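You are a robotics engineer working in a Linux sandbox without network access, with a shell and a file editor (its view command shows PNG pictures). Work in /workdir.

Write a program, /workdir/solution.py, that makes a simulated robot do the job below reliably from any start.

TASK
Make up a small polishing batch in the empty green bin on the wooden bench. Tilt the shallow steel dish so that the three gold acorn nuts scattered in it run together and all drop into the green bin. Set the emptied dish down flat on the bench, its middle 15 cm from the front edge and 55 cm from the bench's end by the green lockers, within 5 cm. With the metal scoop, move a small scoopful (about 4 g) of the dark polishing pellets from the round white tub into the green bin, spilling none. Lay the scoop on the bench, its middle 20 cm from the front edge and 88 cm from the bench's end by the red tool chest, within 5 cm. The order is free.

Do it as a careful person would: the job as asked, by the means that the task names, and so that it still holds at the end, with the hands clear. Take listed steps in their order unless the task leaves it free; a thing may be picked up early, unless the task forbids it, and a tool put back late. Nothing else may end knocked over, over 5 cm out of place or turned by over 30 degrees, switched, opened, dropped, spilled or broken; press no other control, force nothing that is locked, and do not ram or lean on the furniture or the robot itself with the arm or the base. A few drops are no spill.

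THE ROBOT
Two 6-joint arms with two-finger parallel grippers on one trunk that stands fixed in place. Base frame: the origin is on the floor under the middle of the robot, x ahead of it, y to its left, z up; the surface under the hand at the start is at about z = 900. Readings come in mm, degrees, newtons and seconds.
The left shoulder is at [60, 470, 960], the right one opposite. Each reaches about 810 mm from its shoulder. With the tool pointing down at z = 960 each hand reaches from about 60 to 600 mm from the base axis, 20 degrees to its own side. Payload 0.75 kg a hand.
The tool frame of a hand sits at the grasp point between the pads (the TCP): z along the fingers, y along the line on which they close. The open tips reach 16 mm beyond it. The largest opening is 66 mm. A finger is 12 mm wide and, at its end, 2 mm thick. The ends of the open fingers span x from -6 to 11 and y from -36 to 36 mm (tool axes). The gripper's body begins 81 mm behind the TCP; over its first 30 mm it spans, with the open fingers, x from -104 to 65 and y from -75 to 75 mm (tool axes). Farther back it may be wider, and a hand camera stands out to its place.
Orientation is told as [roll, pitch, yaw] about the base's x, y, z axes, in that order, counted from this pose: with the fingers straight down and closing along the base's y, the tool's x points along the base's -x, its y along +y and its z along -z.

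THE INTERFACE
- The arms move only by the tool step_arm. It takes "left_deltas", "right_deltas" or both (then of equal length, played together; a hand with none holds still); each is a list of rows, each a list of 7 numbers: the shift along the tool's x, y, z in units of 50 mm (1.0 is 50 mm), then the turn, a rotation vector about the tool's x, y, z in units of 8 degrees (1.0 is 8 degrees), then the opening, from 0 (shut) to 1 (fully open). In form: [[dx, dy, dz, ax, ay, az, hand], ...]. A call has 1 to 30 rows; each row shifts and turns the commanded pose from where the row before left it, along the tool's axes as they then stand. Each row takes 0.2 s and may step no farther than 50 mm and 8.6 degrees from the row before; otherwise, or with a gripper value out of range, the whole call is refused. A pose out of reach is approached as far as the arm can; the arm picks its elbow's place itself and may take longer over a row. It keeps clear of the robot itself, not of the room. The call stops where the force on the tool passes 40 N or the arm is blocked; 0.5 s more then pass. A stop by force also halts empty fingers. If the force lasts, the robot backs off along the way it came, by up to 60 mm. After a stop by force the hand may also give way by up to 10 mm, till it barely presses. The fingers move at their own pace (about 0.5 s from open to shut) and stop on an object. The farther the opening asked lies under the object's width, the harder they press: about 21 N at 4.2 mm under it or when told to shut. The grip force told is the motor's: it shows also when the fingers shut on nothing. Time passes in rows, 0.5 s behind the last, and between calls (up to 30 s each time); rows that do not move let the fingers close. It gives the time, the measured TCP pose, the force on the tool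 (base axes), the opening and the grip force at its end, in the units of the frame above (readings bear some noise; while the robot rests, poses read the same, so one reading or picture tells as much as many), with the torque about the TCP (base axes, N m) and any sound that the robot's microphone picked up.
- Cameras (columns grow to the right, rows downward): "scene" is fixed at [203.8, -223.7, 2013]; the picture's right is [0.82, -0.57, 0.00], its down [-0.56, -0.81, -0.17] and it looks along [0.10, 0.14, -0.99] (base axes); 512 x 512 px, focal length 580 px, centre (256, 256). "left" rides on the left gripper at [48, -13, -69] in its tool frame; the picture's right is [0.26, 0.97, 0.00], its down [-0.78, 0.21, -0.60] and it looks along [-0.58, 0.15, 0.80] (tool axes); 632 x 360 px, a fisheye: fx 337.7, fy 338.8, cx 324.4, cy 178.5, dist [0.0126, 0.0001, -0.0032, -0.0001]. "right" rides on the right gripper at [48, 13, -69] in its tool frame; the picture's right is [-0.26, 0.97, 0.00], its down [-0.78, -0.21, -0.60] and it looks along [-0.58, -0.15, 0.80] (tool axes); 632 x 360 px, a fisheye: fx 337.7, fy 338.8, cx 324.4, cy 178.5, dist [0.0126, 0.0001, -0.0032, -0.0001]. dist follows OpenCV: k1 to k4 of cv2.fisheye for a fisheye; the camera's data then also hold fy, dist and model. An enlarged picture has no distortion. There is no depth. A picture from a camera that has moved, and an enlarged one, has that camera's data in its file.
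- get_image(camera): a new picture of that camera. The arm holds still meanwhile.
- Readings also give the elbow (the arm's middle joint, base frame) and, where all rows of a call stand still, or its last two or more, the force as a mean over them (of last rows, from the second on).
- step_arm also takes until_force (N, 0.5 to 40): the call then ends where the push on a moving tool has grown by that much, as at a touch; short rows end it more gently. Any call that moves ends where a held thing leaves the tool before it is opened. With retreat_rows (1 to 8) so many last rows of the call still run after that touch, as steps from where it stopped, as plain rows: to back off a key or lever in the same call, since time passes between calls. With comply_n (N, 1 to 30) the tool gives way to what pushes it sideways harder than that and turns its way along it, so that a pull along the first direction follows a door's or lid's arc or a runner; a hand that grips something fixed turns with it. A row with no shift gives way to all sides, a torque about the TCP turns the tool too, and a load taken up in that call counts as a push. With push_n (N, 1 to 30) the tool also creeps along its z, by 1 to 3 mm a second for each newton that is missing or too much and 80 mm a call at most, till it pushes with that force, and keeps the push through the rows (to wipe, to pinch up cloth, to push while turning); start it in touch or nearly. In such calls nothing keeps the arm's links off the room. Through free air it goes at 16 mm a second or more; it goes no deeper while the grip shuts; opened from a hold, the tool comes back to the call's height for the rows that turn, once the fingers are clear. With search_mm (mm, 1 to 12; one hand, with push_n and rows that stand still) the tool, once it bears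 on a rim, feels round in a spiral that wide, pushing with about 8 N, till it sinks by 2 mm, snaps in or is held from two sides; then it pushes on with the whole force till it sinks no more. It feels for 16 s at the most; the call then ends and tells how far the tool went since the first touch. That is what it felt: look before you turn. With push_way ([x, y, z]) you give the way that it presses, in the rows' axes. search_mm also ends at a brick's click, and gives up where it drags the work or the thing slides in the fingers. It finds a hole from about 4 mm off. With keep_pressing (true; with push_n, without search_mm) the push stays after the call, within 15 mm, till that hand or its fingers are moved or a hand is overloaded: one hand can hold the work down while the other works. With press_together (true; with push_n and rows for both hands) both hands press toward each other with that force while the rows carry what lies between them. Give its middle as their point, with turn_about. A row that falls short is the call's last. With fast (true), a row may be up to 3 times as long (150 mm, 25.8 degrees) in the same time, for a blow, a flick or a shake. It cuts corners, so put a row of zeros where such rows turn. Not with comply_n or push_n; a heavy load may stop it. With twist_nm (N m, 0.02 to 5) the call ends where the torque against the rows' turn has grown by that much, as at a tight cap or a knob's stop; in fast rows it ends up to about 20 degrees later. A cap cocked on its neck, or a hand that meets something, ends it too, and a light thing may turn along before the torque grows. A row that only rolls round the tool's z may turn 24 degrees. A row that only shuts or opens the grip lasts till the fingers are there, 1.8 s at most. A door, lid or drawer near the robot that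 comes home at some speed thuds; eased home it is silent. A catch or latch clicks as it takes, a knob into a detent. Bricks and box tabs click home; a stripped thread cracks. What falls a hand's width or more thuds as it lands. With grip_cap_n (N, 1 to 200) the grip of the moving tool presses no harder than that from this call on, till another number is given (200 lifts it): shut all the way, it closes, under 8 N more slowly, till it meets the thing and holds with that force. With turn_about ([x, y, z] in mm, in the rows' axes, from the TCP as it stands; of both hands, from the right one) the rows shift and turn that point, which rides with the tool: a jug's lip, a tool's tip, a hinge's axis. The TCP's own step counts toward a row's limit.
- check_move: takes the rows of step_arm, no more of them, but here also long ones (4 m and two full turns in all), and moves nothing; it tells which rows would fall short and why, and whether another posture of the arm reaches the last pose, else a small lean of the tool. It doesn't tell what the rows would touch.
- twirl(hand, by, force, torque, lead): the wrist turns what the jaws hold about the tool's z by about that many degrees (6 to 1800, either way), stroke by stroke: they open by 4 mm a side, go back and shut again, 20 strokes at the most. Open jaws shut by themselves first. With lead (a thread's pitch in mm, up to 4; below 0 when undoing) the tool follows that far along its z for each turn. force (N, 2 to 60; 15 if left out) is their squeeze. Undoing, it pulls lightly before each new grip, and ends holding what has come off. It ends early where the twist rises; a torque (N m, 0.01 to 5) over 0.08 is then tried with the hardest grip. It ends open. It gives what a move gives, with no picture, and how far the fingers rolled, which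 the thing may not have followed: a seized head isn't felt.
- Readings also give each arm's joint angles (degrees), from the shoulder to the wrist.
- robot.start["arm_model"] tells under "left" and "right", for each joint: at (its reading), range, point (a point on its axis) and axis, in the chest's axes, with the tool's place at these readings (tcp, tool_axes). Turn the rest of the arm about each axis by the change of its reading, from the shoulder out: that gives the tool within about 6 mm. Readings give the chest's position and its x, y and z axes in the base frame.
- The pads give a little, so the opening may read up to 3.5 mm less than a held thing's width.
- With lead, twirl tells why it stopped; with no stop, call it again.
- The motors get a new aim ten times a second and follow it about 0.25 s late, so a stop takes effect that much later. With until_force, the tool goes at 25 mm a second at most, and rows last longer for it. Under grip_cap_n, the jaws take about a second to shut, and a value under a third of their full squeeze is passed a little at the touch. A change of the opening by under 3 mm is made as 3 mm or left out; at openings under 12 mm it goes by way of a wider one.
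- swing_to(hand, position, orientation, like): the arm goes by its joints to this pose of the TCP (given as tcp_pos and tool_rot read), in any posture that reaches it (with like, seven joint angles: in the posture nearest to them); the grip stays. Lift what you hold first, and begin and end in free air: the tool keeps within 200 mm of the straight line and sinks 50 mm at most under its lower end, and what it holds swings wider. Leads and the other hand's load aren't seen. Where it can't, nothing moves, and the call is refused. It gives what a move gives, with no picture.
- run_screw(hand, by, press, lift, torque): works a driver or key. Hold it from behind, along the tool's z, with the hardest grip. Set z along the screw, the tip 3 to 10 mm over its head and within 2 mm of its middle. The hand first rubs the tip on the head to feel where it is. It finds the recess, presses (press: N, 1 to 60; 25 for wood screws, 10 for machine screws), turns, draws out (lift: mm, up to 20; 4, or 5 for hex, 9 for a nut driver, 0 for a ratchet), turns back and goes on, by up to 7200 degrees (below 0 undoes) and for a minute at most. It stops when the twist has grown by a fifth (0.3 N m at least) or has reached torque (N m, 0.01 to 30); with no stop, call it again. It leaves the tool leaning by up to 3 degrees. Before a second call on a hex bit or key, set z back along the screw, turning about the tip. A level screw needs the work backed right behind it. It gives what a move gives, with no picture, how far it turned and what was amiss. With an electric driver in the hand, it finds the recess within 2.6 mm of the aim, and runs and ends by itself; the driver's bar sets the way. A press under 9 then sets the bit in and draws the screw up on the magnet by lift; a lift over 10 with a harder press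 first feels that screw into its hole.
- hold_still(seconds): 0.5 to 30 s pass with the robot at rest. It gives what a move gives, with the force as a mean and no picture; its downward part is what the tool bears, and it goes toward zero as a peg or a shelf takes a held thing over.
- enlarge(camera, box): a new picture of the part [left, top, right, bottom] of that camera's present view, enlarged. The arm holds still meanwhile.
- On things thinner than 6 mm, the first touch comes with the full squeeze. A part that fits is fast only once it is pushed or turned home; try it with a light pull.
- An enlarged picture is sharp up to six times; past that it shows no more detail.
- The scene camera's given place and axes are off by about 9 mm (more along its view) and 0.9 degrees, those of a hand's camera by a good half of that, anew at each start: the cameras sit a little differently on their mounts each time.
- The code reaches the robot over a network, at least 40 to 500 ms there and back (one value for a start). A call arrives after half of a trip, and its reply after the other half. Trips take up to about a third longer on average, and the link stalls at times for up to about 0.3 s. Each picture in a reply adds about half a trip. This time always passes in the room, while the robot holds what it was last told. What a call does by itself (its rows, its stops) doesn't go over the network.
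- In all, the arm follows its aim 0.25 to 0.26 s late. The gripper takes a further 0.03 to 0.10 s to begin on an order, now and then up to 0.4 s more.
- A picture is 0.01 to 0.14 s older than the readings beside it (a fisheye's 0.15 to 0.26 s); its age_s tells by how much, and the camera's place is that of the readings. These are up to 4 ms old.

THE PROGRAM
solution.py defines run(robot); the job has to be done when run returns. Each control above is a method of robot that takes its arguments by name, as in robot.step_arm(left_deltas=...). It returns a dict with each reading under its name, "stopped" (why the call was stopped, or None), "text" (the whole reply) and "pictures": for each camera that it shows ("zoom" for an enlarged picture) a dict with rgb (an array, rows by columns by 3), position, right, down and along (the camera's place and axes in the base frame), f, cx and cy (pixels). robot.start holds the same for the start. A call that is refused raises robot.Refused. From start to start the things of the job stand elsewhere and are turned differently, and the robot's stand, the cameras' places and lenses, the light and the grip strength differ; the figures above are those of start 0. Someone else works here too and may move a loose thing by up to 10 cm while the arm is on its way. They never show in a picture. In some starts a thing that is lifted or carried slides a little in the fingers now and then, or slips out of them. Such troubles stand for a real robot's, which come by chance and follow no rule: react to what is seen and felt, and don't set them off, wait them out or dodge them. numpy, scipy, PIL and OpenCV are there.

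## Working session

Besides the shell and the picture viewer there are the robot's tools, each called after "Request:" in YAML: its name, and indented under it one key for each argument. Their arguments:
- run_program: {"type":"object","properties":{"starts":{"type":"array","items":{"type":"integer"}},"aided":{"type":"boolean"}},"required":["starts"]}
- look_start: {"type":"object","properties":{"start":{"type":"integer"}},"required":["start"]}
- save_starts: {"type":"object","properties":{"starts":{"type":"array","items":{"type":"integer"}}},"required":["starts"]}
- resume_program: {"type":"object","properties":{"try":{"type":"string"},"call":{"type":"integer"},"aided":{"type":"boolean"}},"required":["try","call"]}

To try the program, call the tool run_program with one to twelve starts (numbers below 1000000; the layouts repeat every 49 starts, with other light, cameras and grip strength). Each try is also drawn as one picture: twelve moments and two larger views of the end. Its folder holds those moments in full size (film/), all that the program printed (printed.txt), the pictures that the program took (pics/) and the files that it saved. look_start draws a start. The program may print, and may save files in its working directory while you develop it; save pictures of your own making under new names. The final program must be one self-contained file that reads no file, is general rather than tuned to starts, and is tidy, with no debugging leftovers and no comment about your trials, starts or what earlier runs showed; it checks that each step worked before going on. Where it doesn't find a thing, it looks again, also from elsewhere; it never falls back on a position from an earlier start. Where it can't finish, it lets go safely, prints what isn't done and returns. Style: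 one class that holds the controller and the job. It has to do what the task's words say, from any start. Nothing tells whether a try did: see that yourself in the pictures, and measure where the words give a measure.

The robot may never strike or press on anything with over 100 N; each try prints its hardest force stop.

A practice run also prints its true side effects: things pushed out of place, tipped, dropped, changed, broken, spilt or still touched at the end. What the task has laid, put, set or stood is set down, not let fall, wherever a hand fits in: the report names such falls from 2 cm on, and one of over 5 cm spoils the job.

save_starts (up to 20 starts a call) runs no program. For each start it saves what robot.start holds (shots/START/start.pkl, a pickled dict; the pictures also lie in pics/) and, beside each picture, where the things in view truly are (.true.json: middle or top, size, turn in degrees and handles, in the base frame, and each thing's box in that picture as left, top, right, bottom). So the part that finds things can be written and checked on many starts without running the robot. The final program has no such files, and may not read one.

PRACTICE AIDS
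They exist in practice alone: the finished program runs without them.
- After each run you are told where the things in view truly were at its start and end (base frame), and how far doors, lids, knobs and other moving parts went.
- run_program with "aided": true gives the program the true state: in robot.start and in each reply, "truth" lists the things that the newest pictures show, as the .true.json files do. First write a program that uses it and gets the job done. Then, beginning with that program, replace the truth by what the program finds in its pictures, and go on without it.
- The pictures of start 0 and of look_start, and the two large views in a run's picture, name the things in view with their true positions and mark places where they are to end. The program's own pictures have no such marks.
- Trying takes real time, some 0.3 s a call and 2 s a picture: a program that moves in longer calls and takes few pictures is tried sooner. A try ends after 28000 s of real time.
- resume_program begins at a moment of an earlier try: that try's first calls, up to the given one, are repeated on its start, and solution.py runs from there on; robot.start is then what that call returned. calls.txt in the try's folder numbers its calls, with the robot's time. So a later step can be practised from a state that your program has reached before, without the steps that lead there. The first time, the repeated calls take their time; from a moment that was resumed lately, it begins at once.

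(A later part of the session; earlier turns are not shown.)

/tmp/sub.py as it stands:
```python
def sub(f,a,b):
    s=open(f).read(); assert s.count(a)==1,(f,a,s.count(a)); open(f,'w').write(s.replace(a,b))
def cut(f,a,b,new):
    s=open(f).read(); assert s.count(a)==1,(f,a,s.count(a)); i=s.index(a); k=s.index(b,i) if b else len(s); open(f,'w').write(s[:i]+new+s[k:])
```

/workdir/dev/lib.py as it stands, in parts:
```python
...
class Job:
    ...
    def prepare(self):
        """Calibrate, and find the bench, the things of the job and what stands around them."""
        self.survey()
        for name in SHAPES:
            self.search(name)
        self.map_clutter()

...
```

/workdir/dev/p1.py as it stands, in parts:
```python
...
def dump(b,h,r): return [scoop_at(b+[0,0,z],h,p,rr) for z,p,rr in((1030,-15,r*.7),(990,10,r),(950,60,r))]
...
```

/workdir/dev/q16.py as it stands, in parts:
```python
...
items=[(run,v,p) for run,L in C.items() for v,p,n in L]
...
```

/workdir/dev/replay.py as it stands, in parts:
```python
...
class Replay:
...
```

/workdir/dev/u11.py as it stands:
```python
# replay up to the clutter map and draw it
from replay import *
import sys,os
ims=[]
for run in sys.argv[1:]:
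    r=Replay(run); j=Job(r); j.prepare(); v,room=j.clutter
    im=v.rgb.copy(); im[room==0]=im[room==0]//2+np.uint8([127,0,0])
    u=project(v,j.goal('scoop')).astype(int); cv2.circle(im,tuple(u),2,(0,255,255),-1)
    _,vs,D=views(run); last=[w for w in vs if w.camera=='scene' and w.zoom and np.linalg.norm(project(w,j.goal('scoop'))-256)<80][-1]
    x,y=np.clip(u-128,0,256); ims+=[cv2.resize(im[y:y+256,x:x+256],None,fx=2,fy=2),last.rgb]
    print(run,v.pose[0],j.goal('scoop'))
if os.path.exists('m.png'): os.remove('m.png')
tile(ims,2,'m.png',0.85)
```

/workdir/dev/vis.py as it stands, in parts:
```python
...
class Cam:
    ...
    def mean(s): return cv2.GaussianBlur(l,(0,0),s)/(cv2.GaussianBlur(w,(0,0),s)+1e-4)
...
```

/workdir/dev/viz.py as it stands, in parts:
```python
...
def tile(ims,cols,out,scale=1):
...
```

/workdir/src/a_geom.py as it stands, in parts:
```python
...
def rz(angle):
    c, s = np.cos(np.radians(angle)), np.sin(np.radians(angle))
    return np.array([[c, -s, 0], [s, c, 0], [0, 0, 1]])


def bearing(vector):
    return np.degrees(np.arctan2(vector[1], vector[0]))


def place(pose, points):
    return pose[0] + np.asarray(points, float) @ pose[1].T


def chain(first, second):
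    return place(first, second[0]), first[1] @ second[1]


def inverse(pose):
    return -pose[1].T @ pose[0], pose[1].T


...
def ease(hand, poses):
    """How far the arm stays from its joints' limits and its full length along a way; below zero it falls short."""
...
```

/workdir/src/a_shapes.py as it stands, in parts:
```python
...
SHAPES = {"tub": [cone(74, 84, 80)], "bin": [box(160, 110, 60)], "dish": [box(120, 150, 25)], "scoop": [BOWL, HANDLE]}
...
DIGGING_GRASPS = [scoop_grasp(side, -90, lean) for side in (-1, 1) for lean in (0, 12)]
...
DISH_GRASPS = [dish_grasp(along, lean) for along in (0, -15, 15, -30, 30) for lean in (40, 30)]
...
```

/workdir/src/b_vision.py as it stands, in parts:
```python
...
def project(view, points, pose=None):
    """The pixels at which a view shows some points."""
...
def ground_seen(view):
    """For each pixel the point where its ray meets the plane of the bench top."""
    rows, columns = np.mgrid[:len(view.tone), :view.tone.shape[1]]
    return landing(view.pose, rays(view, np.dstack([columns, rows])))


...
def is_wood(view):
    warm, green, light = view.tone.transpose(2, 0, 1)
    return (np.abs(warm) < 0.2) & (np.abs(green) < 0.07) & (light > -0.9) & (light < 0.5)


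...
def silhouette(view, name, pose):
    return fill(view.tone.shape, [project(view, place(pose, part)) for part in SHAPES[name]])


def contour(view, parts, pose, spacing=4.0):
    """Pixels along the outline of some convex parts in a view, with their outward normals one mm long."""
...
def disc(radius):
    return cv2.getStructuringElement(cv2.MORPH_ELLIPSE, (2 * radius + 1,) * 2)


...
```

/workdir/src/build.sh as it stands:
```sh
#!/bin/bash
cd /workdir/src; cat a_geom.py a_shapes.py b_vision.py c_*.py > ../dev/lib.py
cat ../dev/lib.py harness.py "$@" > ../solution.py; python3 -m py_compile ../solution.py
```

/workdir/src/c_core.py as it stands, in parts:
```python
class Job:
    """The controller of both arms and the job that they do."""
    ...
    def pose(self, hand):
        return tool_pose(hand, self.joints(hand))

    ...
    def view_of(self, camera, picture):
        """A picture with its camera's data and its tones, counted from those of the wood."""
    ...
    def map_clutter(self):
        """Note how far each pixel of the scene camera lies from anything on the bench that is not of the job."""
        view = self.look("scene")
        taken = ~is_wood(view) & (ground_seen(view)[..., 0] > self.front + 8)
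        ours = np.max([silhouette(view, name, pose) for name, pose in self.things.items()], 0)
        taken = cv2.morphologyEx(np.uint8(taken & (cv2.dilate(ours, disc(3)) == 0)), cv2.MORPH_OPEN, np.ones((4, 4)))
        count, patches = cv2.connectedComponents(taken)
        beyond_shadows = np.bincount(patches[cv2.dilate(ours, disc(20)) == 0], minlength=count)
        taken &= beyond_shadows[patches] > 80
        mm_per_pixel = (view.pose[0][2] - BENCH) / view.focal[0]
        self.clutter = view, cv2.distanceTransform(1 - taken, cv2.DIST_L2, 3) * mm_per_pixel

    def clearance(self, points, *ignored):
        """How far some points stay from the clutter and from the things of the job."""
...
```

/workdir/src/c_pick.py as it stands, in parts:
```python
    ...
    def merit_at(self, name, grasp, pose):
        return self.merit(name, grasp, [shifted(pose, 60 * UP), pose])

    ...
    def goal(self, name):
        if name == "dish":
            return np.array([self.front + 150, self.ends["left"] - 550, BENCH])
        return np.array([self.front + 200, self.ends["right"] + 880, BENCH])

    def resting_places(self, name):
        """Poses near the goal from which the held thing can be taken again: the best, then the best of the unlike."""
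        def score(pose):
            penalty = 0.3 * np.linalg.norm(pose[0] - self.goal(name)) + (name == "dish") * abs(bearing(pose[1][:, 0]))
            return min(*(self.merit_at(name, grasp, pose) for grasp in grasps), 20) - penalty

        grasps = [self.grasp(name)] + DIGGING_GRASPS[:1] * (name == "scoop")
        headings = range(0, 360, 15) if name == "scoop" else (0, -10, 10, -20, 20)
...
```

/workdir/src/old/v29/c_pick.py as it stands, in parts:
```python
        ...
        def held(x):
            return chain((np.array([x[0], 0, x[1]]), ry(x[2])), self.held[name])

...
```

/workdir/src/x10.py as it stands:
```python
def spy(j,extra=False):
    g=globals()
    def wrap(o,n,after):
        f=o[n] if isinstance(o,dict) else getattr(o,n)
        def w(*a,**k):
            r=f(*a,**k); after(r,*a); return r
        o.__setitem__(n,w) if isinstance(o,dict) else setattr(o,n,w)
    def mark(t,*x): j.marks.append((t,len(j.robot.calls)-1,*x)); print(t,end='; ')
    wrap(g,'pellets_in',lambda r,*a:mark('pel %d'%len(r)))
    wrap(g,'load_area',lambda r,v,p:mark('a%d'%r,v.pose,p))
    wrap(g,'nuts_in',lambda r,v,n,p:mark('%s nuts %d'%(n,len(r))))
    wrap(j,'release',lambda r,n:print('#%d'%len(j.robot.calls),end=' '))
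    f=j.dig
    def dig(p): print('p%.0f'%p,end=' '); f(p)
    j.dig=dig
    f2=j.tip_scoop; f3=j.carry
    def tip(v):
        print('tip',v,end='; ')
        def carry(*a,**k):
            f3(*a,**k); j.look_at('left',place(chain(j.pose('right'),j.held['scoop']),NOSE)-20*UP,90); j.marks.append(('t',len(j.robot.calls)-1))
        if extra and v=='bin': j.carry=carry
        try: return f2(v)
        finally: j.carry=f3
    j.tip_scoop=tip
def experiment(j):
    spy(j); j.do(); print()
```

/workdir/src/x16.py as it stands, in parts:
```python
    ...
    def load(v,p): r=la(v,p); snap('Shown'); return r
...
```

View /workdir/dev/m.png

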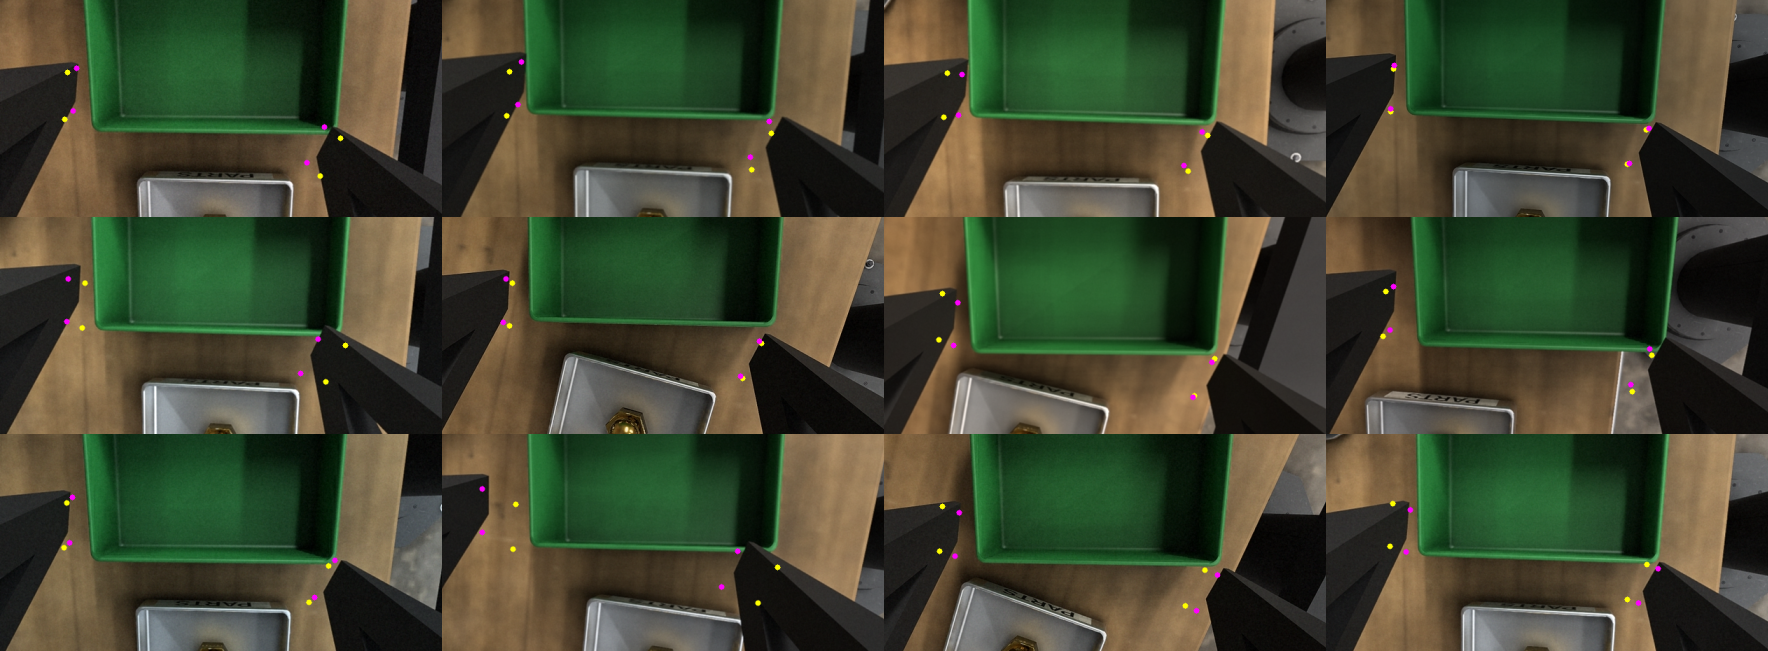

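```bash
cd /workdir/dev; ls ../shots | head -80 | tr '\n' ' '; ls ../shots/0 ../shots/0/pics; cat > u15.py <<'E'
from replay import *
import glob,json
res={}
for sight in ([0.05,-0.3,0.95],[0.03,-0.35,0.94]):
    out=[]
    for s in range(49):
        f=glob.glob(f'/workdir/shots/{s}/pics/*scene.true.json')
        if not f: continue
        t=json.load(open(f[0])); t=t['things'] if isinstance(t,dict) else t
        st=pickle.load(open(f'/workdir/shots/{s}/start.pkl','rb'))
        class R: start=st
        j=Job(R); j.wide['left']=j.view_of('left',st['pictures']['left']) if 0 else SimpleNamespace(given=(np.array([48,-13,-69.]),Rotation.from_matrix(np.transpose([[0.26,0.97,0],[-0.78,0.21,-0.6],[-0.58,0.15,0.8]])).as_matrix()))
        for name,n in (('bin','finished bin'),('dish','parts dish')):
            x=[a for a in t if a['name']==n]
            if not x: continue
            middle,turn=np.array([*x[0]['centre'][:2],900.]),rz(x[0]['yaw']+90)
            across=turn[:,1 if name=='dish' else 0]; P=[]
            for k,roll in product(range(4),(0,180)):
                off=np.array([-15,20,320])+k*np.array([-22,26,-13])
                a=Rotation.align_vectors([-off,rz(roll)@across],[sight,[1,0,0]],[np.inf,1])[0]
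                P.append((min(ease('left',[chain((middle+off,a.as_matrix()),inverse(j.wide['left'].given))]),8),-k))
            out.append((name,*max(P)))
    for name in('bin','dish'):
        o=np.array([x[1:] for x in out if x[0]==name]); print(sight,name,len(o),'min ease',o[:,0].min().round(1),np.bincount(-o[:,1].astype(int)))
E
python3 u15.py; python3 u11.py 039_start144 039_start136
```

```text
0 1 10 11 12 13 14 15 16 17 18 19 2 20 21 22 23 24 25 26 27 28 29 3 30 31 32 33 34 35 36 37 38 39 4 40 41 42 43 44 45 46 47 48 49 5 50 51 52 53 54 55 56 57 58 59 6 7 8 9 ../shots/0:
pics
start.pkl

../shots/0/pics:
000_left.json
000_left.png
000_left.true.json
000_right.json
000_right.png
000_right.true.json
000_scene.json
000_scene.png
000_scene.true.json
[0.05, -0.3, 0.95] bin 49 min ease 8 [26 21  2]
[0.05, -0.3, 0.95] dish 49 min ease 8 [49]
[0.03, -0.35, 0.94] bin 49 min ease 8 [21 25  3]
[0.03, -0.35, 0.94] dish 49 min ease 8 [49]
039_start144 [ 637.7  146.9 2027.5] [ 491. -375.  900.]
039_start136 [ 594.7  156.2 2091.4] [ 437. -421.  900.]
```

View /workdir/dev/m.png

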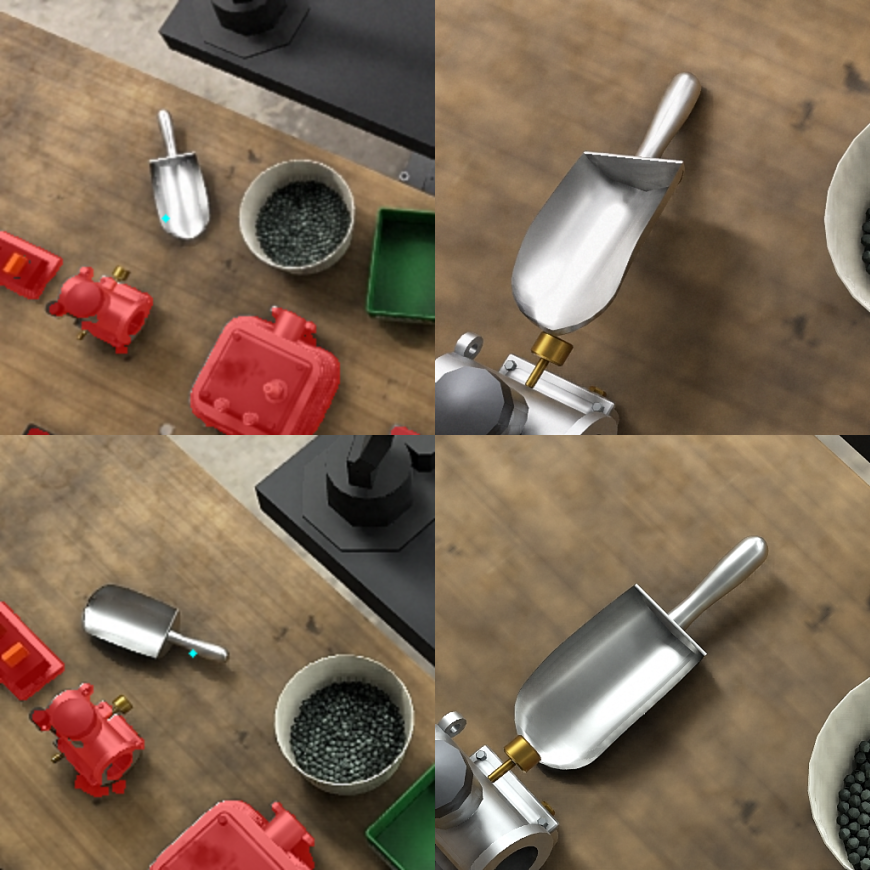

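```bash
cd /workdir/src; mkdir -p old/v39; cp a_*.py b_*.py c_*.py old/v39/; python3 - <<'E'
import sys; sys.path.insert(0,'/tmp')
from sub import *
sub('a_shapes.py','[0.05, -0.3, 0.95]','[0.03, -0.35, 0.94]')
sub('c_core.py','''        count, patches = cv2.connectedComponents(taken)
        beyond_shadows = np.bincount(patches[cv2.dilate(ours, disc(20)) == 0], minlength=count)
''','''        count, patches = cv2.connectedComponents(cv2.dilate(taken, disc(6)))
        beyond_shadows = np.bincount(patches[taken > cv2.dilate(ours, disc(20))], minlength=count)
''')
sub('c_pick.py','''            penalty = 0.3 * np.linalg.norm(pose[0] - self.goal(name)) + (name == "dish") * abs(bearing(pose[1][:, 0]))
            return min(*(self.merit_at(name, grasp, pose) for grasp in grasps), 20) - penalty
''','''            penalty = 0.3 * np.linalg.norm(pose[0] - self.goal(name)) + (name == "dish") * abs(bearing(pose[1][:, 0]))
            room = self.clearance(place(pose, np.vstack(SHAPES[name])), name)
            return min(*(self.merit_at(name, grasp, pose) for grasp in grasps), 20) + 0.5 * min(room, 30) - penalty
''')
E
./build.sh x10.py; cd ../dev; cat > u16.py <<'E'
# replay prepare; knob in clutter map? chosen resting places and their true gap to the knob
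from replay import *
import sys,os,glob
ims=[]
for run in sorted(os.path.basename(p) for pat in sys.argv[1:] for p in glob.glob('/workdir/runs/'+pat)):
    r=Replay(run); j=Job(r); j.prepare(); v,room=j.clutter
    t0=r.start['truth']; t0=t0['things'] if isinstance(t0,dict) else t0
    d0=[t for t in t0 if t['name']=='parts dish'][0]['centre']; top=np.array([d0[0]+260,d0[1]-400,0])
    knob=top+[-81,-150,970]; u=project(v,knob).astype(int)
    im=v.rgb.copy(); im[room==0]=im[room==0]//2+np.uint8([127,0,0])
    out=[]
    for g in DIGGING_GRASPS[::2]:
        j.held['scoop']=inverse(g); p=next(j.resting_places('scoop'))
        pts=place(p,np.vstack(SHAPES['scoop']))
        out.append((round(bearing(p[1][:,0])),(p[0]-j.goal('scoop'))[:2].astype(int).tolist(),round(np.linalg.norm((pts-knob)[:,:2],axis=1).min()),round(j.merit_at('scoop',g,p)),round(j.merit_at('scoop',DIGGING_GRASPS[0],p))))
        for q in contour(v,SHAPES['scoop'],p,4.)[0]: im[int(q[1]),int(q[0])]=(0,255,255) if g is DIGGING_GRASPS[0] else (255,255,0)
    j.held={'dish':inverse(DISH_GRASPS[0])}; p=next(j.resting_places('dish'))
    print(run,'knob room',round(room[u[1],u[0]]),out,'dish',round(bearing(p[1][:,0])),(p[0]-j.goal('dish'))[:2],flush=True)
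    u=project(v,j.goal('scoop')).astype(int); x,y=np.clip(u-110,0,512-220); ims.append(cv2.resize(im[y:y+220,x:x+220],None,fx=2,fy=2))
if os.path.exists('m.png'): os.remove('m.png')
tile(ims,6,'m.png',0.7)
E
time python3 u16.py '039*' '038*'
```

```text
038_start102 knob room 0 [(-105, [0, -20], 72, 20, 20), (-45, [-20, -20], 83, 20, 21)] dish 10 [0. 0.]
038_start107 knob room 0 [(45, [0, 0], 42, 37, 37), (45, [0, 0], 42, 40, 37)] dish 0 [0. 0.]
038_start115 knob room 0 [(-135, [0, 0], 47, 45, 45), (-120, [0, 0], 68, 22, 31)] dish 0 [0. 0.]
038_start117 knob room 0 [(45, [0, 0], 45, 43, 43), (45, [0, 0], 45, 45, 43)] dish 0 [0. 0.]
038_start118 knob room 0 [(-135, [0, 0], 64, 23, 23), (-45, [0, 0], 63, 20, 22)] dish 0 [0. 0.]
038_start120 knob room 0 [(45, [0, 0], 34, 43, 43), (45, [0, 0], 34, 44, 43)] dish 0 [0. 0.]
038_start121 knob room 0 [(60, [0, 0], 54, 20, 20), (60, [0, 0], 54, 44, 20)] dish 0 [0. 0.]
038_start123 knob room 0 [(45, [0, 0], 34, 42, 42), (45, [0, 0], 34, 44, 42)] dish 0 [0. 0.]
038_start124 knob room 2 [(45, [0, 0], 39, 43, 43), (45, [0, 0], 39, 44, 43)] dish 0 [0. 0.]
038_start127 knob room 0 [(-120, [0, 0], 74, 26, 26), (-30, [0, 0], 38, 24, 28)] dish 0 [0. 0.]
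038_start128 knob room 0 [(45, [0, 0], 37, 38, 38), (45, [0, 0], 37, 40, 38)] dish 0 [0. 0.]
038_start129 knob room 0 [(30, [0, 0], 23, 40, 40), (30, [0, 0], 23, 40, 40)] dish 0 [0. 0.]
039_start130 knob room 0 [(45, [0, 0], 34, 22, 22), (45, [0, 0], 34, 46, 22)] dish 10 [0. 0.]
039_start133 knob room 0 [(-135, [0, 0], 57, 27, 27), (-45, [0, 0], 57, 23, 27)] dish 0 [0. 0.]
039_start134 knob room 0 [(45, [0, 0], 41, 37, 37), (45, [0, 0], 41, 40, 37)] dish 0 [0. 0.]
039_start135 knob room 0 [(45, [0, 0], 37, 42, 42), (45, [0, 0], 37, 44, 42)] dish 0 [0. 0.]
039_start136 knob room 0 [(60, [0, 0], 49, 23, 23), (60, [0, 0], 49, 47, 23)] dish 0 [0. 0.]
039_start138 knob room 9 [(45, [0, 0], 41, 24, 24), (45, [0, 0], 41, 39, 24)] dish 0 [0. 0.]
039_start139 knob room 0 [(-105, [0, 0], 76, 20, 20), (-30, [0, 0], 34, 18, 25)] dish 0 [0. 0.]
039_start140 knob room 0 [(-105, [0, 0], 90, 20, 20), (15, [-20, 0], 41, 22, 22)] dish 0 [0. 0.]
039_start141 knob room 2 [(-135, [0, 0], 69, 39, 39), (-30, [0, 0], 32, 25, 28)] dish 0 [0. 0.]
039_start142 knob room 0 [(-120, [0, 0], 73, 20, 20), (-45, [0, 0], 54, 18, 20)] dish 0 [0. 0.]
039_start144 knob room 0 [(-135, [0, 0], 49, 40, 40), (-135, [0, 0], 49, 24, 40)] dish 0 [0. 0.]
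039_start145 knob room 0 [(45, [0, 0], 32, 43, 43), (45, [0, 0], 32, 44, 43)] dish 0 [0. 0.]
real	2m1.089s
user	2m7.438s
sys	0m1.228s
```

View /workdir/dev/m.png

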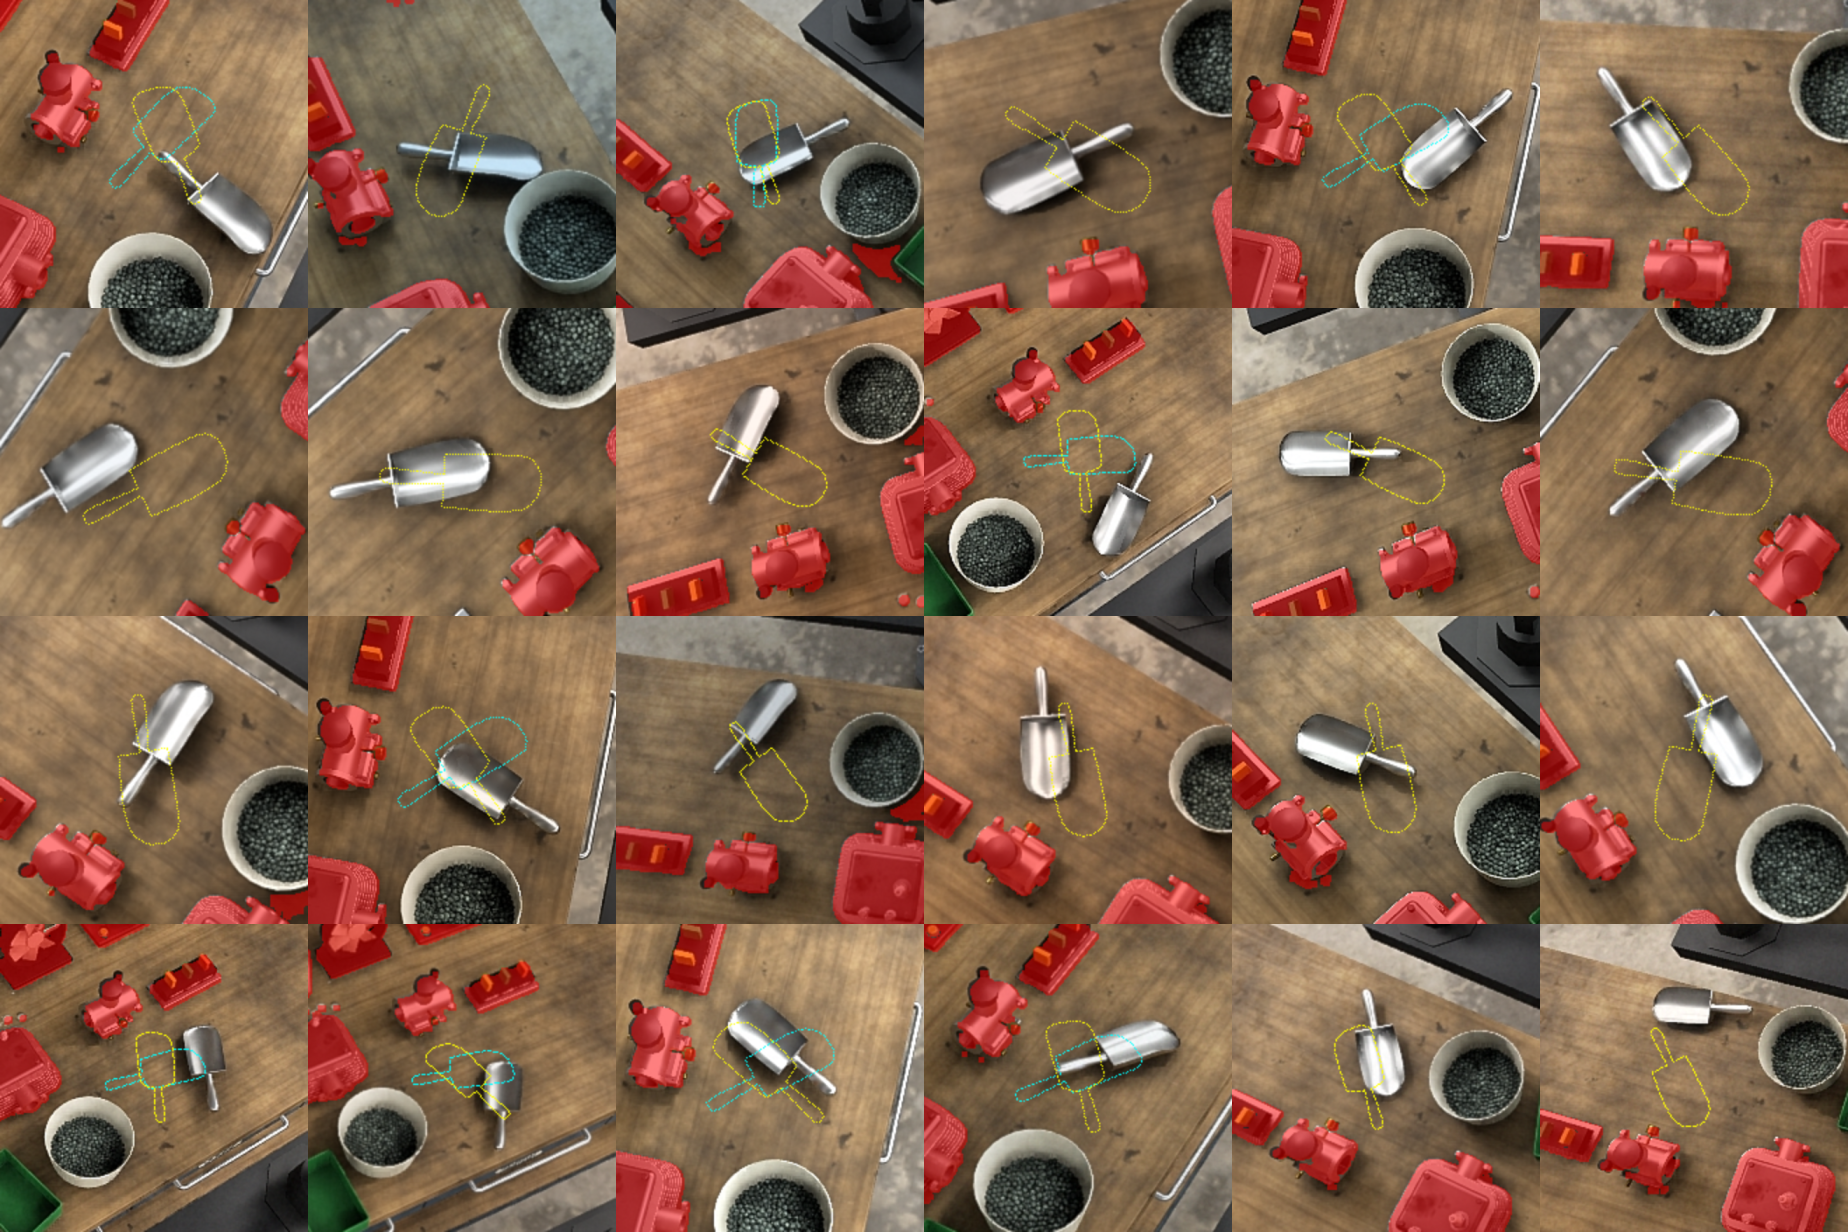

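```bash
cd /workdir/dev; cat > u17.py <<'E'
# cache the scene view and things at map_clutter for many runs
from replay import *
import sys,os,glob
out={}
for run in sorted(os.path.basename(p) for pat in sys.argv[1:] for p in glob.glob('/workdir/runs/'+pat)):
    if not os.path.exists(f'/workdir/runs/{run}/log.pkl'): continue
    try:
        r=Replay(run); j=Job(r); j.prepare()
    except Exception as e: print(run,'skip',str(e)[:50]); continue
    t0=r.start['truth']; t0=t0['things'] if isinstance(t0,dict) else t0
    d0=[t for t in t0 if t['name']=='parts dish'][0]['centre']; top=np.array([d0[0]+260,d0[1]-400,0])
    v=j.clutter[0]; v.tone=v.tone.astype(np.float32)
    out[run]=dict(view=v,things=j.things,front=j.front,ends=j.ends,top=top)
pickle.dump(out,open('clut.pkl','wb')); print(len(out))
E
time python3 u17.py '03[3-9]*'
```

```text
034_start48 skip list index out of range
036_start45 skip ('enlarge', 'get_image', 40)
57
real	4m38.290s
user	4m53.745s
sys	0m2.995s
```

```bash
cd /workdir/dev; cat > u18.py <<'E'
from replay import *
import os
C=pickle.load(open('clut.pkl','rb')); ims=[]
for run,c in C.items():
    view=c['view']
    taken = ~is_wood(view) & (ground_seen(view)[..., 0] > c['front'] + 8)
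    ours = np.max([silhouette(view, name, pose) for name, pose in c['things'].items()], 0)
    taken = cv2.morphologyEx(np.uint8(taken & (cv2.dilate(ours, disc(3)) == 0)), cv2.MORPH_OPEN, np.ones((4, 4)))
    count, patches = cv2.connectedComponents(taken)
    b=np.bincount(patches[cv2.dilate(ours, disc(20)) == 0], minlength=count)
    u=project(view,c['top']+[-81,-150,970]); G=ground_seen(view); o=[]
    dist=cv2.distanceTransform(1-ours,cv2.DIST_L2,3)
    for k in range(1,count):
        m=patches==k; ys,xs=np.nonzero(m); g=G[m].mean(0)-c['top']
        if b[k]<=80 and g[0]<0 and -500<g[1]<750:
            knob=np.hypot(xs.mean()-u[0],ys.mean()-u[1])<9
            o.append(('KNOB' if knob else '')+'(n%d d%.0f xy%.0f,%.0f w%.2f g%.2f l%.2f)'%(m.sum(),dist[m].min(),*g[:2],*np.median(view.tone[m],0)))
    kn=cv2.distanceTransform(1-taken,cv2.DIST_L2,3)[int(u[1]),int(u[0])]
    print(run[1:3],run[9:],'%.0f'%kn,*o)
E
python3 u18.py
```

```text
33 1 0 (n49 d70 xy-264,-490 w-0.22 g-0.04 l0.15) (n371 d2 xy-192,161 w0.01 g0.02 l-1.05) (n16 d69 xy-38,547 w0.25 g0.00 l-1.03) (n16 d83 xy-48,617 w0.25 g0.04 l-0.31) (n51 d90 xy-39,638 w-0.41 g-0.05 l0.41) (n29 d79 xy-21,566 w0.33 g0.04 l-1.14)
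33 10 0 (n265 d5 xy-285,-176 w0.03 g-0.00 l-1.11) (n55 d78 xy-255,-489 w-0.21 g-0.04 l0.04) (n84 d5 xy-195,92 w0.05 g0.01 l-1.01) (n86 d5 xy-185,353 w0.05 g0.03 l-1.08) (n115 d4 xy-161,278 w0.05 g0.08 l-0.99) (n43 d90 xy-39,558 w0.24 g-0.00 l-1.01) (n71 d111 xy-21,616 w0.34 g0.02 l-1.31)
33 12 0 (n43 d83 xy-37,550 w0.14 g-0.04 l-1.20) (n24 d90 xy-51,617 w0.23 g0.02 l-0.45) (n16 d83 xy-55,584 w0.25 g0.02 l-0.26) (n645 d2 xy-232,156 w0.02 g0.02 l-1.09) (n16 d2 xy-186,133 w-0.00 g0.01 l-0.97) (n194 d3 xy-246,310 w-0.01 g0.05 l-0.97) (n16 d5 xy-285,313 w0.01 g0.04 l-0.97) (n63 d3 xy-341,-96 w-0.09 g-0.02 l-1.17)
33 18 0 (n38 d5 xy-267,-127 w-0.05 g-0.01 l-0.98) (n567 d2 xy-248,153 w0.04 g0.03 l-1.30) (n16 d2 xy-228,316 w0.02 g0.03 l-0.99)
33 2 0 (n169 d4 xy-206,-170 w-0.04 g-0.01 l-1.15) (n16 d81 xy-7,-97 w0.06 g0.01 l-0.96) (n105 d4 xy-201,96 w0.04 g0.01 l-1.01) (n115 d3 xy-222,276 w0.03 g0.06 l-1.19) (n122 d2 xy-268,317 w-0.05 g0.01 l-1.01) (n16 d94 xy-19,533 w0.24 g0.02 l-0.30) (n39 d86 xy-36,553 w0.21 g-0.02 l-1.58)
33 28 1
33 3 0 (n16 d4 xy-256,175 w0.03 g0.04 l-0.97) (n16 d4 xy-241,176 w0.04 g0.01 l-0.95) (n318 d5 xy-238,-136 w-0.00 g-0.01 l-1.13) (n162 d4 xy-202,-225 w-0.07 g-0.02 l-1.04)
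33 48 1 (n380 d2 xy-273,156 w0.02 g0.03 l-1.06)
33 5 0 (n32 d98 xy-41,624 w0.31 g0.02 l-0.39) (n20 d83 xy-22,565 w0.37 g0.04 l-1.03) (n36 d90 xy-46,609 w0.25 g0.01 l-0.37) (n34 d76 xy-33,543 w0.19 g-0.05 l-1.05) (n16 d76 xy-45,563 w0.24 g0.02 l-0.50) (n295 d2 xy-243,141 w-0.00 g0.04 l-0.98)
33 6 6 (n16 d51 xy-353,-337 w-0.11 g-0.00 l0.52) (n72 d93 xy-258,-490 w-0.22 g-0.04 l0.18) (n16 d90 xy-233,-477 w-0.21 g-0.04 l0.22) (n20 d91 xy-209,-481 w-0.20 g-0.04 l0.22) (n358 d2 xy-195,127 w-0.01 g0.02 l-0.96) (n24 d74 xy-40,551 w0.28 g-0.01 l-1.15) (n65 d85 xy-40,600 w-0.39 g-0.05 l0.26) (n16 d91 xy-49,625 w0.29 g0.05 l-0.32) (n64 d97 xy-40,645 w-0.40 g-0.05 l0.33) (n43 d86 xy-20,570 w0.31 g0.01 l-1.12)
33 7 0 (n418 d2 xy-263,143 w0.06 g0.04 l-1.18) (n16 d2 xy-239,317 w0.04 g0.02 l-1.03)
33 8 0 (n16 d87 xy-25,569 w0.32 g-0.01 l-1.34) (n25 d77 xy-38,547 w0.03 g-0.04 l-1.42) (n24 d4 xy-259,178 w0.03 g0.04 l-1.00)
35 1 0 (n36 d71 xy-262,-492 w-0.22 g-0.05 l0.14) (n377 d2 xy-194,161 w0.01 g0.02 l-1.05) (n16 d69 xy-38,548 w0.25 g0.01 l-1.02) (n51 d90 xy-39,639 w-0.42 g-0.05 l0.42) (n29 d79 xy-21,567 w0.34 g0.04 l-1.17)
35 11 0 (n38 d88 xy-43,629 w0.27 g0.03 l-0.42) (n16 d97 xy-23,622 w0.21 g0.02 l-0.98) (n29 d89 xy-16,566 w0.32 g-0.00 l-1.39) (n24 d78 xy-32,545 w0.07 g-0.06 l-1.27) (n264 d3 xy-270,149 w-0.03 g0.04 l-1.00)
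35 13 0 (n45 d5 xy-182,339 w0.07 g0.04 l-1.05) (n16 d3 xy-213,175 w0.03 g0.02 l-0.92) (n72 d3 xy-192,166 w-0.00 g0.02 l-0.96) (n28 d5 xy-159,193 w0.09 g0.03 l-0.93) (n84 d5 xy-156,109 w-0.01 g0.00 l-0.98)
35 28 1
35 7 0 (n416 d2 xy-262,142 w0.06 g0.04 l-1.18) (n20 d2 xy-240,317 w0.03 g0.02 l-1.03)
35 8 0 (n16 d87 xy-26,569 w0.39 g0.03 l-1.39) (n25 d77 xy-39,548 w0.06 g-0.04 l-1.43) (n67 d4 xy-251,178 w0.02 g0.07 l-0.95)
36 1 0 (n36 d71 xy-262,-492 w-0.22 g-0.04 l0.14) (n361 d2 xy-192,161 w0.01 g0.02 l-1.05) (n16 d70 xy-37,547 w0.25 g0.01 l-1.02) (n51 d90 xy-39,637 w-0.42 g-0.05 l0.42) (n29 d79 xy-21,565 w0.34 g0.04 l-1.17)
36 14 0 (n24 d2 xy-256,150 w0.00 g0.04 l-1.04) (n32 d5 xy-242,97 w0.04 g0.02 l-0.94) (n16 d3 xy-236,149 w-0.00 g0.05 l-1.01) (n38 d5 xy-231,76 w0.07 g0.02 l-0.93) (n438 d5 xy-178,-154 w0.01 g0.00 l-1.26) (n67 d3 xy-157,-241 w-0.07 g-0.01 l-0.97) (n16 d5 xy-142,-261 w-0.06 g-0.02 l-0.90) (n45 d94 xy-43,542 w0.28 g0.01 l-1.17) (n60 d102 xy-42,582 w-0.36 g-0.05 l-0.49) (n20 d105 xy-22,532 w0.26 g0.03 l-0.82)
36 15 1 (n443 d3 xy-214,178 w0.04 g0.04 l-1.00) (n68 d5 xy-179,346 w0.07 g0.02 l-1.05) (n134 d5 xy-175,267 w0.06 g0.07 l-1.01) (n213 d5 xy-275,-199 w-0.01 g-0.02 l-1.20) (n214 d5 xy-150,115 w0.00 g-0.00 l-1.02) (n32 d83 xy-29,553 w0.34 g0.02 l-1.27) (n20 d81 xy-33,533 w0.31 g0.03 l-0.27) (n54 d92 xy-10,533 w0.24 g0.01 l-0.67)
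36 27 0 (n66 d3 xy-175,-156 w-0.07 g-0.01 l-1.16) (n144 d2 xy-240,317 w-0.03 g0.03 l-0.99) (n35 d84 xy-36,552 w0.38 g-0.00 l-1.08) (n32 d94 xy-21,573 w0.37 g0.05 l-1.12) (n71 d90 xy-32,596 w-0.49 g-0.05 l0.59)
36 28 1
36 7 0 (n404 d2 xy-262,143 w0.06 g0.04 l-1.18) (n16 d2 xy-239,317 w0.04 g0.02 l-1.03)
36 8 0 (n16 d87 xy-26,569 w0.32 g-0.01 l-1.34) (n25 d77 xy-39,548 w0.03 g-0.04 l-1.42) (n24 d4 xy-259,178 w0.03 g0.04 l-1.00)
37 1 0 (n49 d70 xy-265,-490 w-0.22 g-0.04 l0.15) (n356 d2 xy-191,160 w0.01 g0.02 l-1.05) (n16 d69 xy-39,546 w0.26 g0.00 l-1.03) (n16 d83 xy-49,616 w0.25 g0.04 l-0.31) (n51 d90 xy-40,637 w-0.41 g-0.05 l0.41) (n29 d79 xy-22,565 w0.33 g0.04 l-1.14)
37 14 0 (n24 d2 xy-256,150 w0.00 g0.04 l-1.04) (n32 d5 xy-242,97 w0.04 g0.02 l-0.94) (n16 d3 xy-236,149 w-0.00 g0.05 l-1.01) (n38 d5 xy-231,76 w0.07 g0.02 l-0.93) (n437 d5 xy-178,-155 w0.01 g0.00 l-1.26) (n67 d3 xy-157,-241 w-0.07 g-0.01 l-0.97) (n16 d5 xy-142,-262 w-0.06 g-0.02 l-0.90) (n45 d94 xy-43,543 w0.28 g0.01 l-1.17) (n60 d102 xy-41,583 w-0.36 g-0.05 l-0.49) (n20 d105 xy-22,532 w0.26 g0.03 l-0.82)
37 2 0 (n178 d4 xy-207,-169 w-0.04 g-0.01 l-1.15) (n16 d81 xy-7,-97 w0.06 g0.01 l-0.96) (n95 d4 xy-199,95 w0.04 g0.01 l-1.03) (n114 d3 xy-222,276 w0.03 g0.06 l-1.19) (n120 d2 xy-268,317 w-0.05 g0.01 l-1.01) (n16 d94 xy-19,533 w0.24 g0.02 l-0.30) (n39 d86 xy-35,553 w0.23 g-0.02 l-1.58)
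37 21 0 (n16 d56 xy-29,544 w0.40 g0.01 l-1.07) (n16 d83 xy-35,646 w0.27 g0.02 l-0.75) (n63 d3 xy-281,145 w0.00 g0.04 l-1.00)
37 28 1
37 48 1 (n362 d2 xy-271,157 w0.03 g0.04 l-1.07)
37 7 0 (n407 d2 xy-262,142 w0.06 g0.04 l-1.18) (n16 d2 xy-239,317 w0.04 g0.02 l-1.03)
37 8 0 (n16 d87 xy-26,568 w0.32 g-0.01 l-1.34) (n25 d77 xy-39,547 w0.03 g-0.04 l-1.42) (n24 d4 xy-259,178 w0.03 g0.04 l-1.00)
38 102 0 (n20 d65 xy-47,-122 w0.05 g0.02 l-0.98) (n216 d4 xy-313,-94 w0.02 g0.00 l-1.10) (n12 d80 xy-39,527 w0.25 g0.02 l-0.06)
38 107 0 (n32 d93 xy-152,-479 w-0.21 g-0.05 l0.00) (n42 d4 xy-340,-90 w-0.23 g-0.04 l0.04) (n47 d3 xy-165,-161 w-0.23 g-0.04 l-0.86) (n462 d2 xy-216,-96 w-0.14 g-0.02 l-1.33) (n138 d4 xy-213,90 w0.01 g0.01 l-1.07) (n85 d4 xy-242,121 w0.03 g0.02 l-0.96) (n147 d3 xy-216,265 w-0.02 g0.04 l-1.18) (n134 d2 xy-257,308 w-0.07 g0.02 l-1.05) (n26 d2 xy-280,313 w-0.10 g0.03 l-0.96)
38 115 0 (n36 d4 xy-265,-94 w-0.21 g-0.04 l-0.62) (n150 d5 xy-182,-100 w-0.09 g-0.02 l-1.08) (n510 d2 xy-166,126 w0.00 g0.01 l-1.08) (n29 d81 xy-26,532 w0.25 g-0.05 l-1.87) (n60 d90 xy-8,554 w0.31 g0.02 l-1.17) (n73 d86 xy-24,577 w-0.43 g-0.05 l0.38) (n24 d97 xy-34,609 w0.23 g0.03 l-0.24) (n53 d103 xy-23,622 w-0.40 g-0.05 l0.22)
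38 117 0 (n60 d3 xy-234,317 w-0.02 g0.03 l-1.02) (n1022 d3 xy-207,145 w0.02 g0.02 l-1.14) (n37 d5 xy-189,338 w0.08 g0.03 l-1.04) (n95 d5 xy-146,251 w0.11 g0.05 l-1.10) (n16 d91 xy-41,551 w0.24 g-0.22 l-2.26) (n60 d4 xy-182,-141 w-0.01 g-0.00 l-1.04) (n114 d5 xy-149,-178 w-0.03 g-0.01 l-1.10)
38 118 0 (n33 d3 xy-252,156 w0.02 g0.04 l-0.97) (n213 d3 xy-244,308 w0.00 g0.04 l-0.99) (n47 d88 xy-33,541 w0.04 g-0.09 l-1.65) (n32 d102 xy-20,562 w0.36 g0.00 l-1.25) (n20 d95 xy-48,574 w0.25 g0.02 l-0.16) (n12 d125 xy-39,642 w0.35 g0.03 l-0.94)
38 120 0 (n75 d5 xy-185,345 w0.05 g0.03 l-1.03) (n70 d4 xy-170,270 w0.06 g0.08 l-0.90) (n8 d100 xy-47,622 w0.22 g0.01 l-0.19) (n39 d89 xy-35,553 w0.43 g0.01 l-0.90) (n67 d101 xy-17,572 w0.28 g0.02 l-1.03) (n60 d111 xy-16,611 w0.28 g0.00 l-1.20)
38 121 0 (n20 d3 xy-242,310 w-0.00 g0.02 l-0.96) (n28 d4 xy-248,160 w0.00 g0.05 l-0.99)
38 123 0 (n60 d4 xy-244,311 w0.01 g0.04 l-0.96) (n16 d4 xy-222,311 w0.03 g0.03 l-0.94) (n813 d3 xy-184,149 w0.01 g0.02 l-1.04) (n41 d77 xy-57,-291 w-0.54 g-0.06 l0.51)
38 124 1 (n73 d5 xy-182,263 w0.06 g0.08 l-0.89) (n134 d5 xy-240,-154 w-0.00 g-0.01 l-1.05) (n125 d5 xy-172,88 w0.02 g0.00 l-0.96) (n24 d70 xy-38,543 w0.42 g0.02 l-1.05) (n34 d78 xy-21,564 w0.35 g0.03 l-1.08)
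38 127 0 (n86 d3 xy-182,153 w-0.02 g0.02 l-1.07) (n20 d62 xy-29,551 w0.11 g-0.07 l-0.91) (n34 d76 xy-40,630 w0.27 g0.02 l-0.37)
38 128 0 (n16 d87 xy-47,630 w0.36 g0.07 l-0.36) (n16 d68 xy-37,550 w0.31 g-0.04 l-1.64) (n43 d79 xy-18,573 w0.29 g0.02 l-1.11) (n102 d5 xy-186,97 w0.03 g0.00 l-0.99) (n20 d5 xy-206,-208 w-0.13 g-0.03 l-1.02) (n29 d66 xy-257,-495 w-0.21 g-0.05 l0.09) KNOB(n75 d47 xy-80,-163 w0.27 g0.15 l-0.19)
38 129 0 (n49 d3 xy-247,313 w-0.00 g0.05 l-0.99) (n27 d4 xy-215,313 w-0.00 g0.02 l-0.93) (n45 d4 xy-267,161 w0.03 g0.03 l-0.95) (n31 d4 xy-249,161 w0.01 g0.03 l-0.98) (n24 d91 xy-58,-284 w-0.53 g-0.06 l0.40)
39 130 0 (n16 d3 xy-172,168 w0.02 g0.01 l-0.94)
39 133 0 (n16 d4 xy-229,-102 w-0.04 g-0.02 l-1.08) (n51 d3 xy-165,110 w0.01 g0.01 l-0.95) (n72 d4 xy-193,133 w0.03 g0.03 l-0.96) (n23 d3 xy-191,161 w-0.02 g0.03 l-1.03) (n16 d85 xy-24,527 w0.23 g0.01 l-0.35) (n48 d86 xy-32,549 w0.17 g-0.07 l-1.36) (n29 d100 xy-19,569 w0.42 g0.03 l-1.26) (n16 d91 xy-40,568 w0.33 g0.03 l-0.64) (n16 d119 xy-41,650 w0.32 g0.03 l-0.61) (n8 d121 xy-46,661 w0.24 g0.01 l-0.16)
39 134 0 (n20 d4 xy-233,-204 w-0.22 g-0.02 l-0.83) (n594 d2 xy-180,136 w0.03 g0.02 l-1.06) (n23 d71 xy-37,547 w0.25 g0.01 l-1.11) (n24 d83 xy-46,619 w0.29 g0.03 l-0.38) (n31 d82 xy-19,568 w0.34 g0.02 l-1.17)
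39 135 0 (n29 d68 xy-255,-493 w-0.21 g-0.05 l0.10) (n560 d2 xy-240,144 w0.02 g0.03 l-1.03) (n24 d4 xy-166,272 w0.06 g0.08 l-0.87) (n43 d83 xy-37,553 w0.28 g-0.00 l-1.51) (n25 d90 xy-22,533 w0.23 g0.01 l-0.41) (n66 d93 xy-19,574 w0.42 g0.05 l-1.31) (n58 d106 xy-44,629 w0.28 g0.05 l-0.39)
39 136 0 (n126 d4 xy-127,-225 w-0.12 g-0.02 l-1.19) KNOB(n78 d28 xy-81,-180 w0.32 g0.16 l-0.37) (n602 d2 xy-198,135 w0.02 g0.03 l-1.04) (n27 d3 xy-171,164 w0.02 g0.03 l-0.93)
39 138 4 (n16 d80 xy-387,-481 w-0.37 g-0.05 l0.50) (n713 d2 xy-212,157 w0.04 g0.03 l-0.97) (n138 d2 xy-240,323 w-0.00 g0.03 l-1.09) (n96 d4 xy-156,283 w0.06 g0.05 l-1.01)
39 139 0 (n16 d57 xy-25,549 w0.32 g-0.06 l-1.22) (n66 d82 xy-5,642 w-0.47 g-0.05 l0.58) (n52 d4 xy-251,310 w0.01 g0.04 l-1.04)
39 140 0 (n73 d78 xy-16,633 w-0.47 g-0.05 l0.53) (n69 d71 xy-41,616 w0.29 g0.03 l-0.52) (n33 d78 xy-44,644 w0.25 g0.03 l-0.54)
39 141 1 (n46 d4 xy-163,-174 w-0.02 g-0.01 l-1.14) (n551 d3 xy-226,160 w-0.03 g0.03 l-1.17) (n34 d3 xy-258,325 w0.01 g0.04 l-1.01) (n20 d83 xy-36,541 w0.23 g0.01 l-0.26) (n50 d87 xy-43,563 w0.30 g-0.01 l-1.02) (n25 d100 xy-30,582 w0.41 g0.04 l-1.22)
39 142 0 (n16 d63 xy-10,-104 w0.08 g0.02 l-1.03) (n16 d49 xy-40,-110 w0.06 g0.02 l-0.96) (n470 d3 xy-196,134 w0.04 g0.05 l-1.16) (n24 d4 xy-211,298 w0.05 g0.06 l-0.94) (n16 d4 xy-223,294 w0.07 g0.07 l-0.93) (n28 d4 xy-239,293 w0.04 g0.04 l-0.98) (n16 d3 xy-218,310 w0.07 g0.06 l-0.94) (n16 d5 xy-239,306 w0.05 g0.03 l-0.97) (n55 d87 xy-29,541 w0.26 g-0.02 l-1.41) (n20 d87 xy-45,572 w0.24 g0.02 l-0.24)
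39 144 0 (n35 d75 xy-266,-496 w-0.21 g-0.04 l0.20) (n16 d5 xy-231,124 w0.01 g0.01 l-0.93) KNOB(n54 d31 xy-82,-190 w0.30 g0.15 l-0.21) (n141 d5 xy-192,95 w0.05 g0.02 l-0.95) (n90 d4 xy-179,262 w0.05 g0.07 l-0.96) (n25 d72 xy-26,541 w0.26 g-0.01 l-1.37) (n45 d84 xy-9,561 w0.35 g0.02 l-1.15)
39 145 0 (n16 d66 xy-259,-490 w-0.21 g-0.04 l0.09) (n152 d2 xy-244,139 w0.05 g0.03 l-1.13) KNOB(n51 d73 xy-83,-183 w0.33 g0.13 l-0.35) (n24 d70 xy-36,545 w0.24 g-0.06 l-1.42) (n59 d81 xy-36,591 w-0.43 g-0.05 l0.30) (n37 d81 xy-18,564 w0.37 g0.02 l-1.22) (n46 d93 xy-37,636 w-0.41 g-0.05 l0.31) (n61 d90 xy-19,603 w0.24 g0.01 l-1.13)
```

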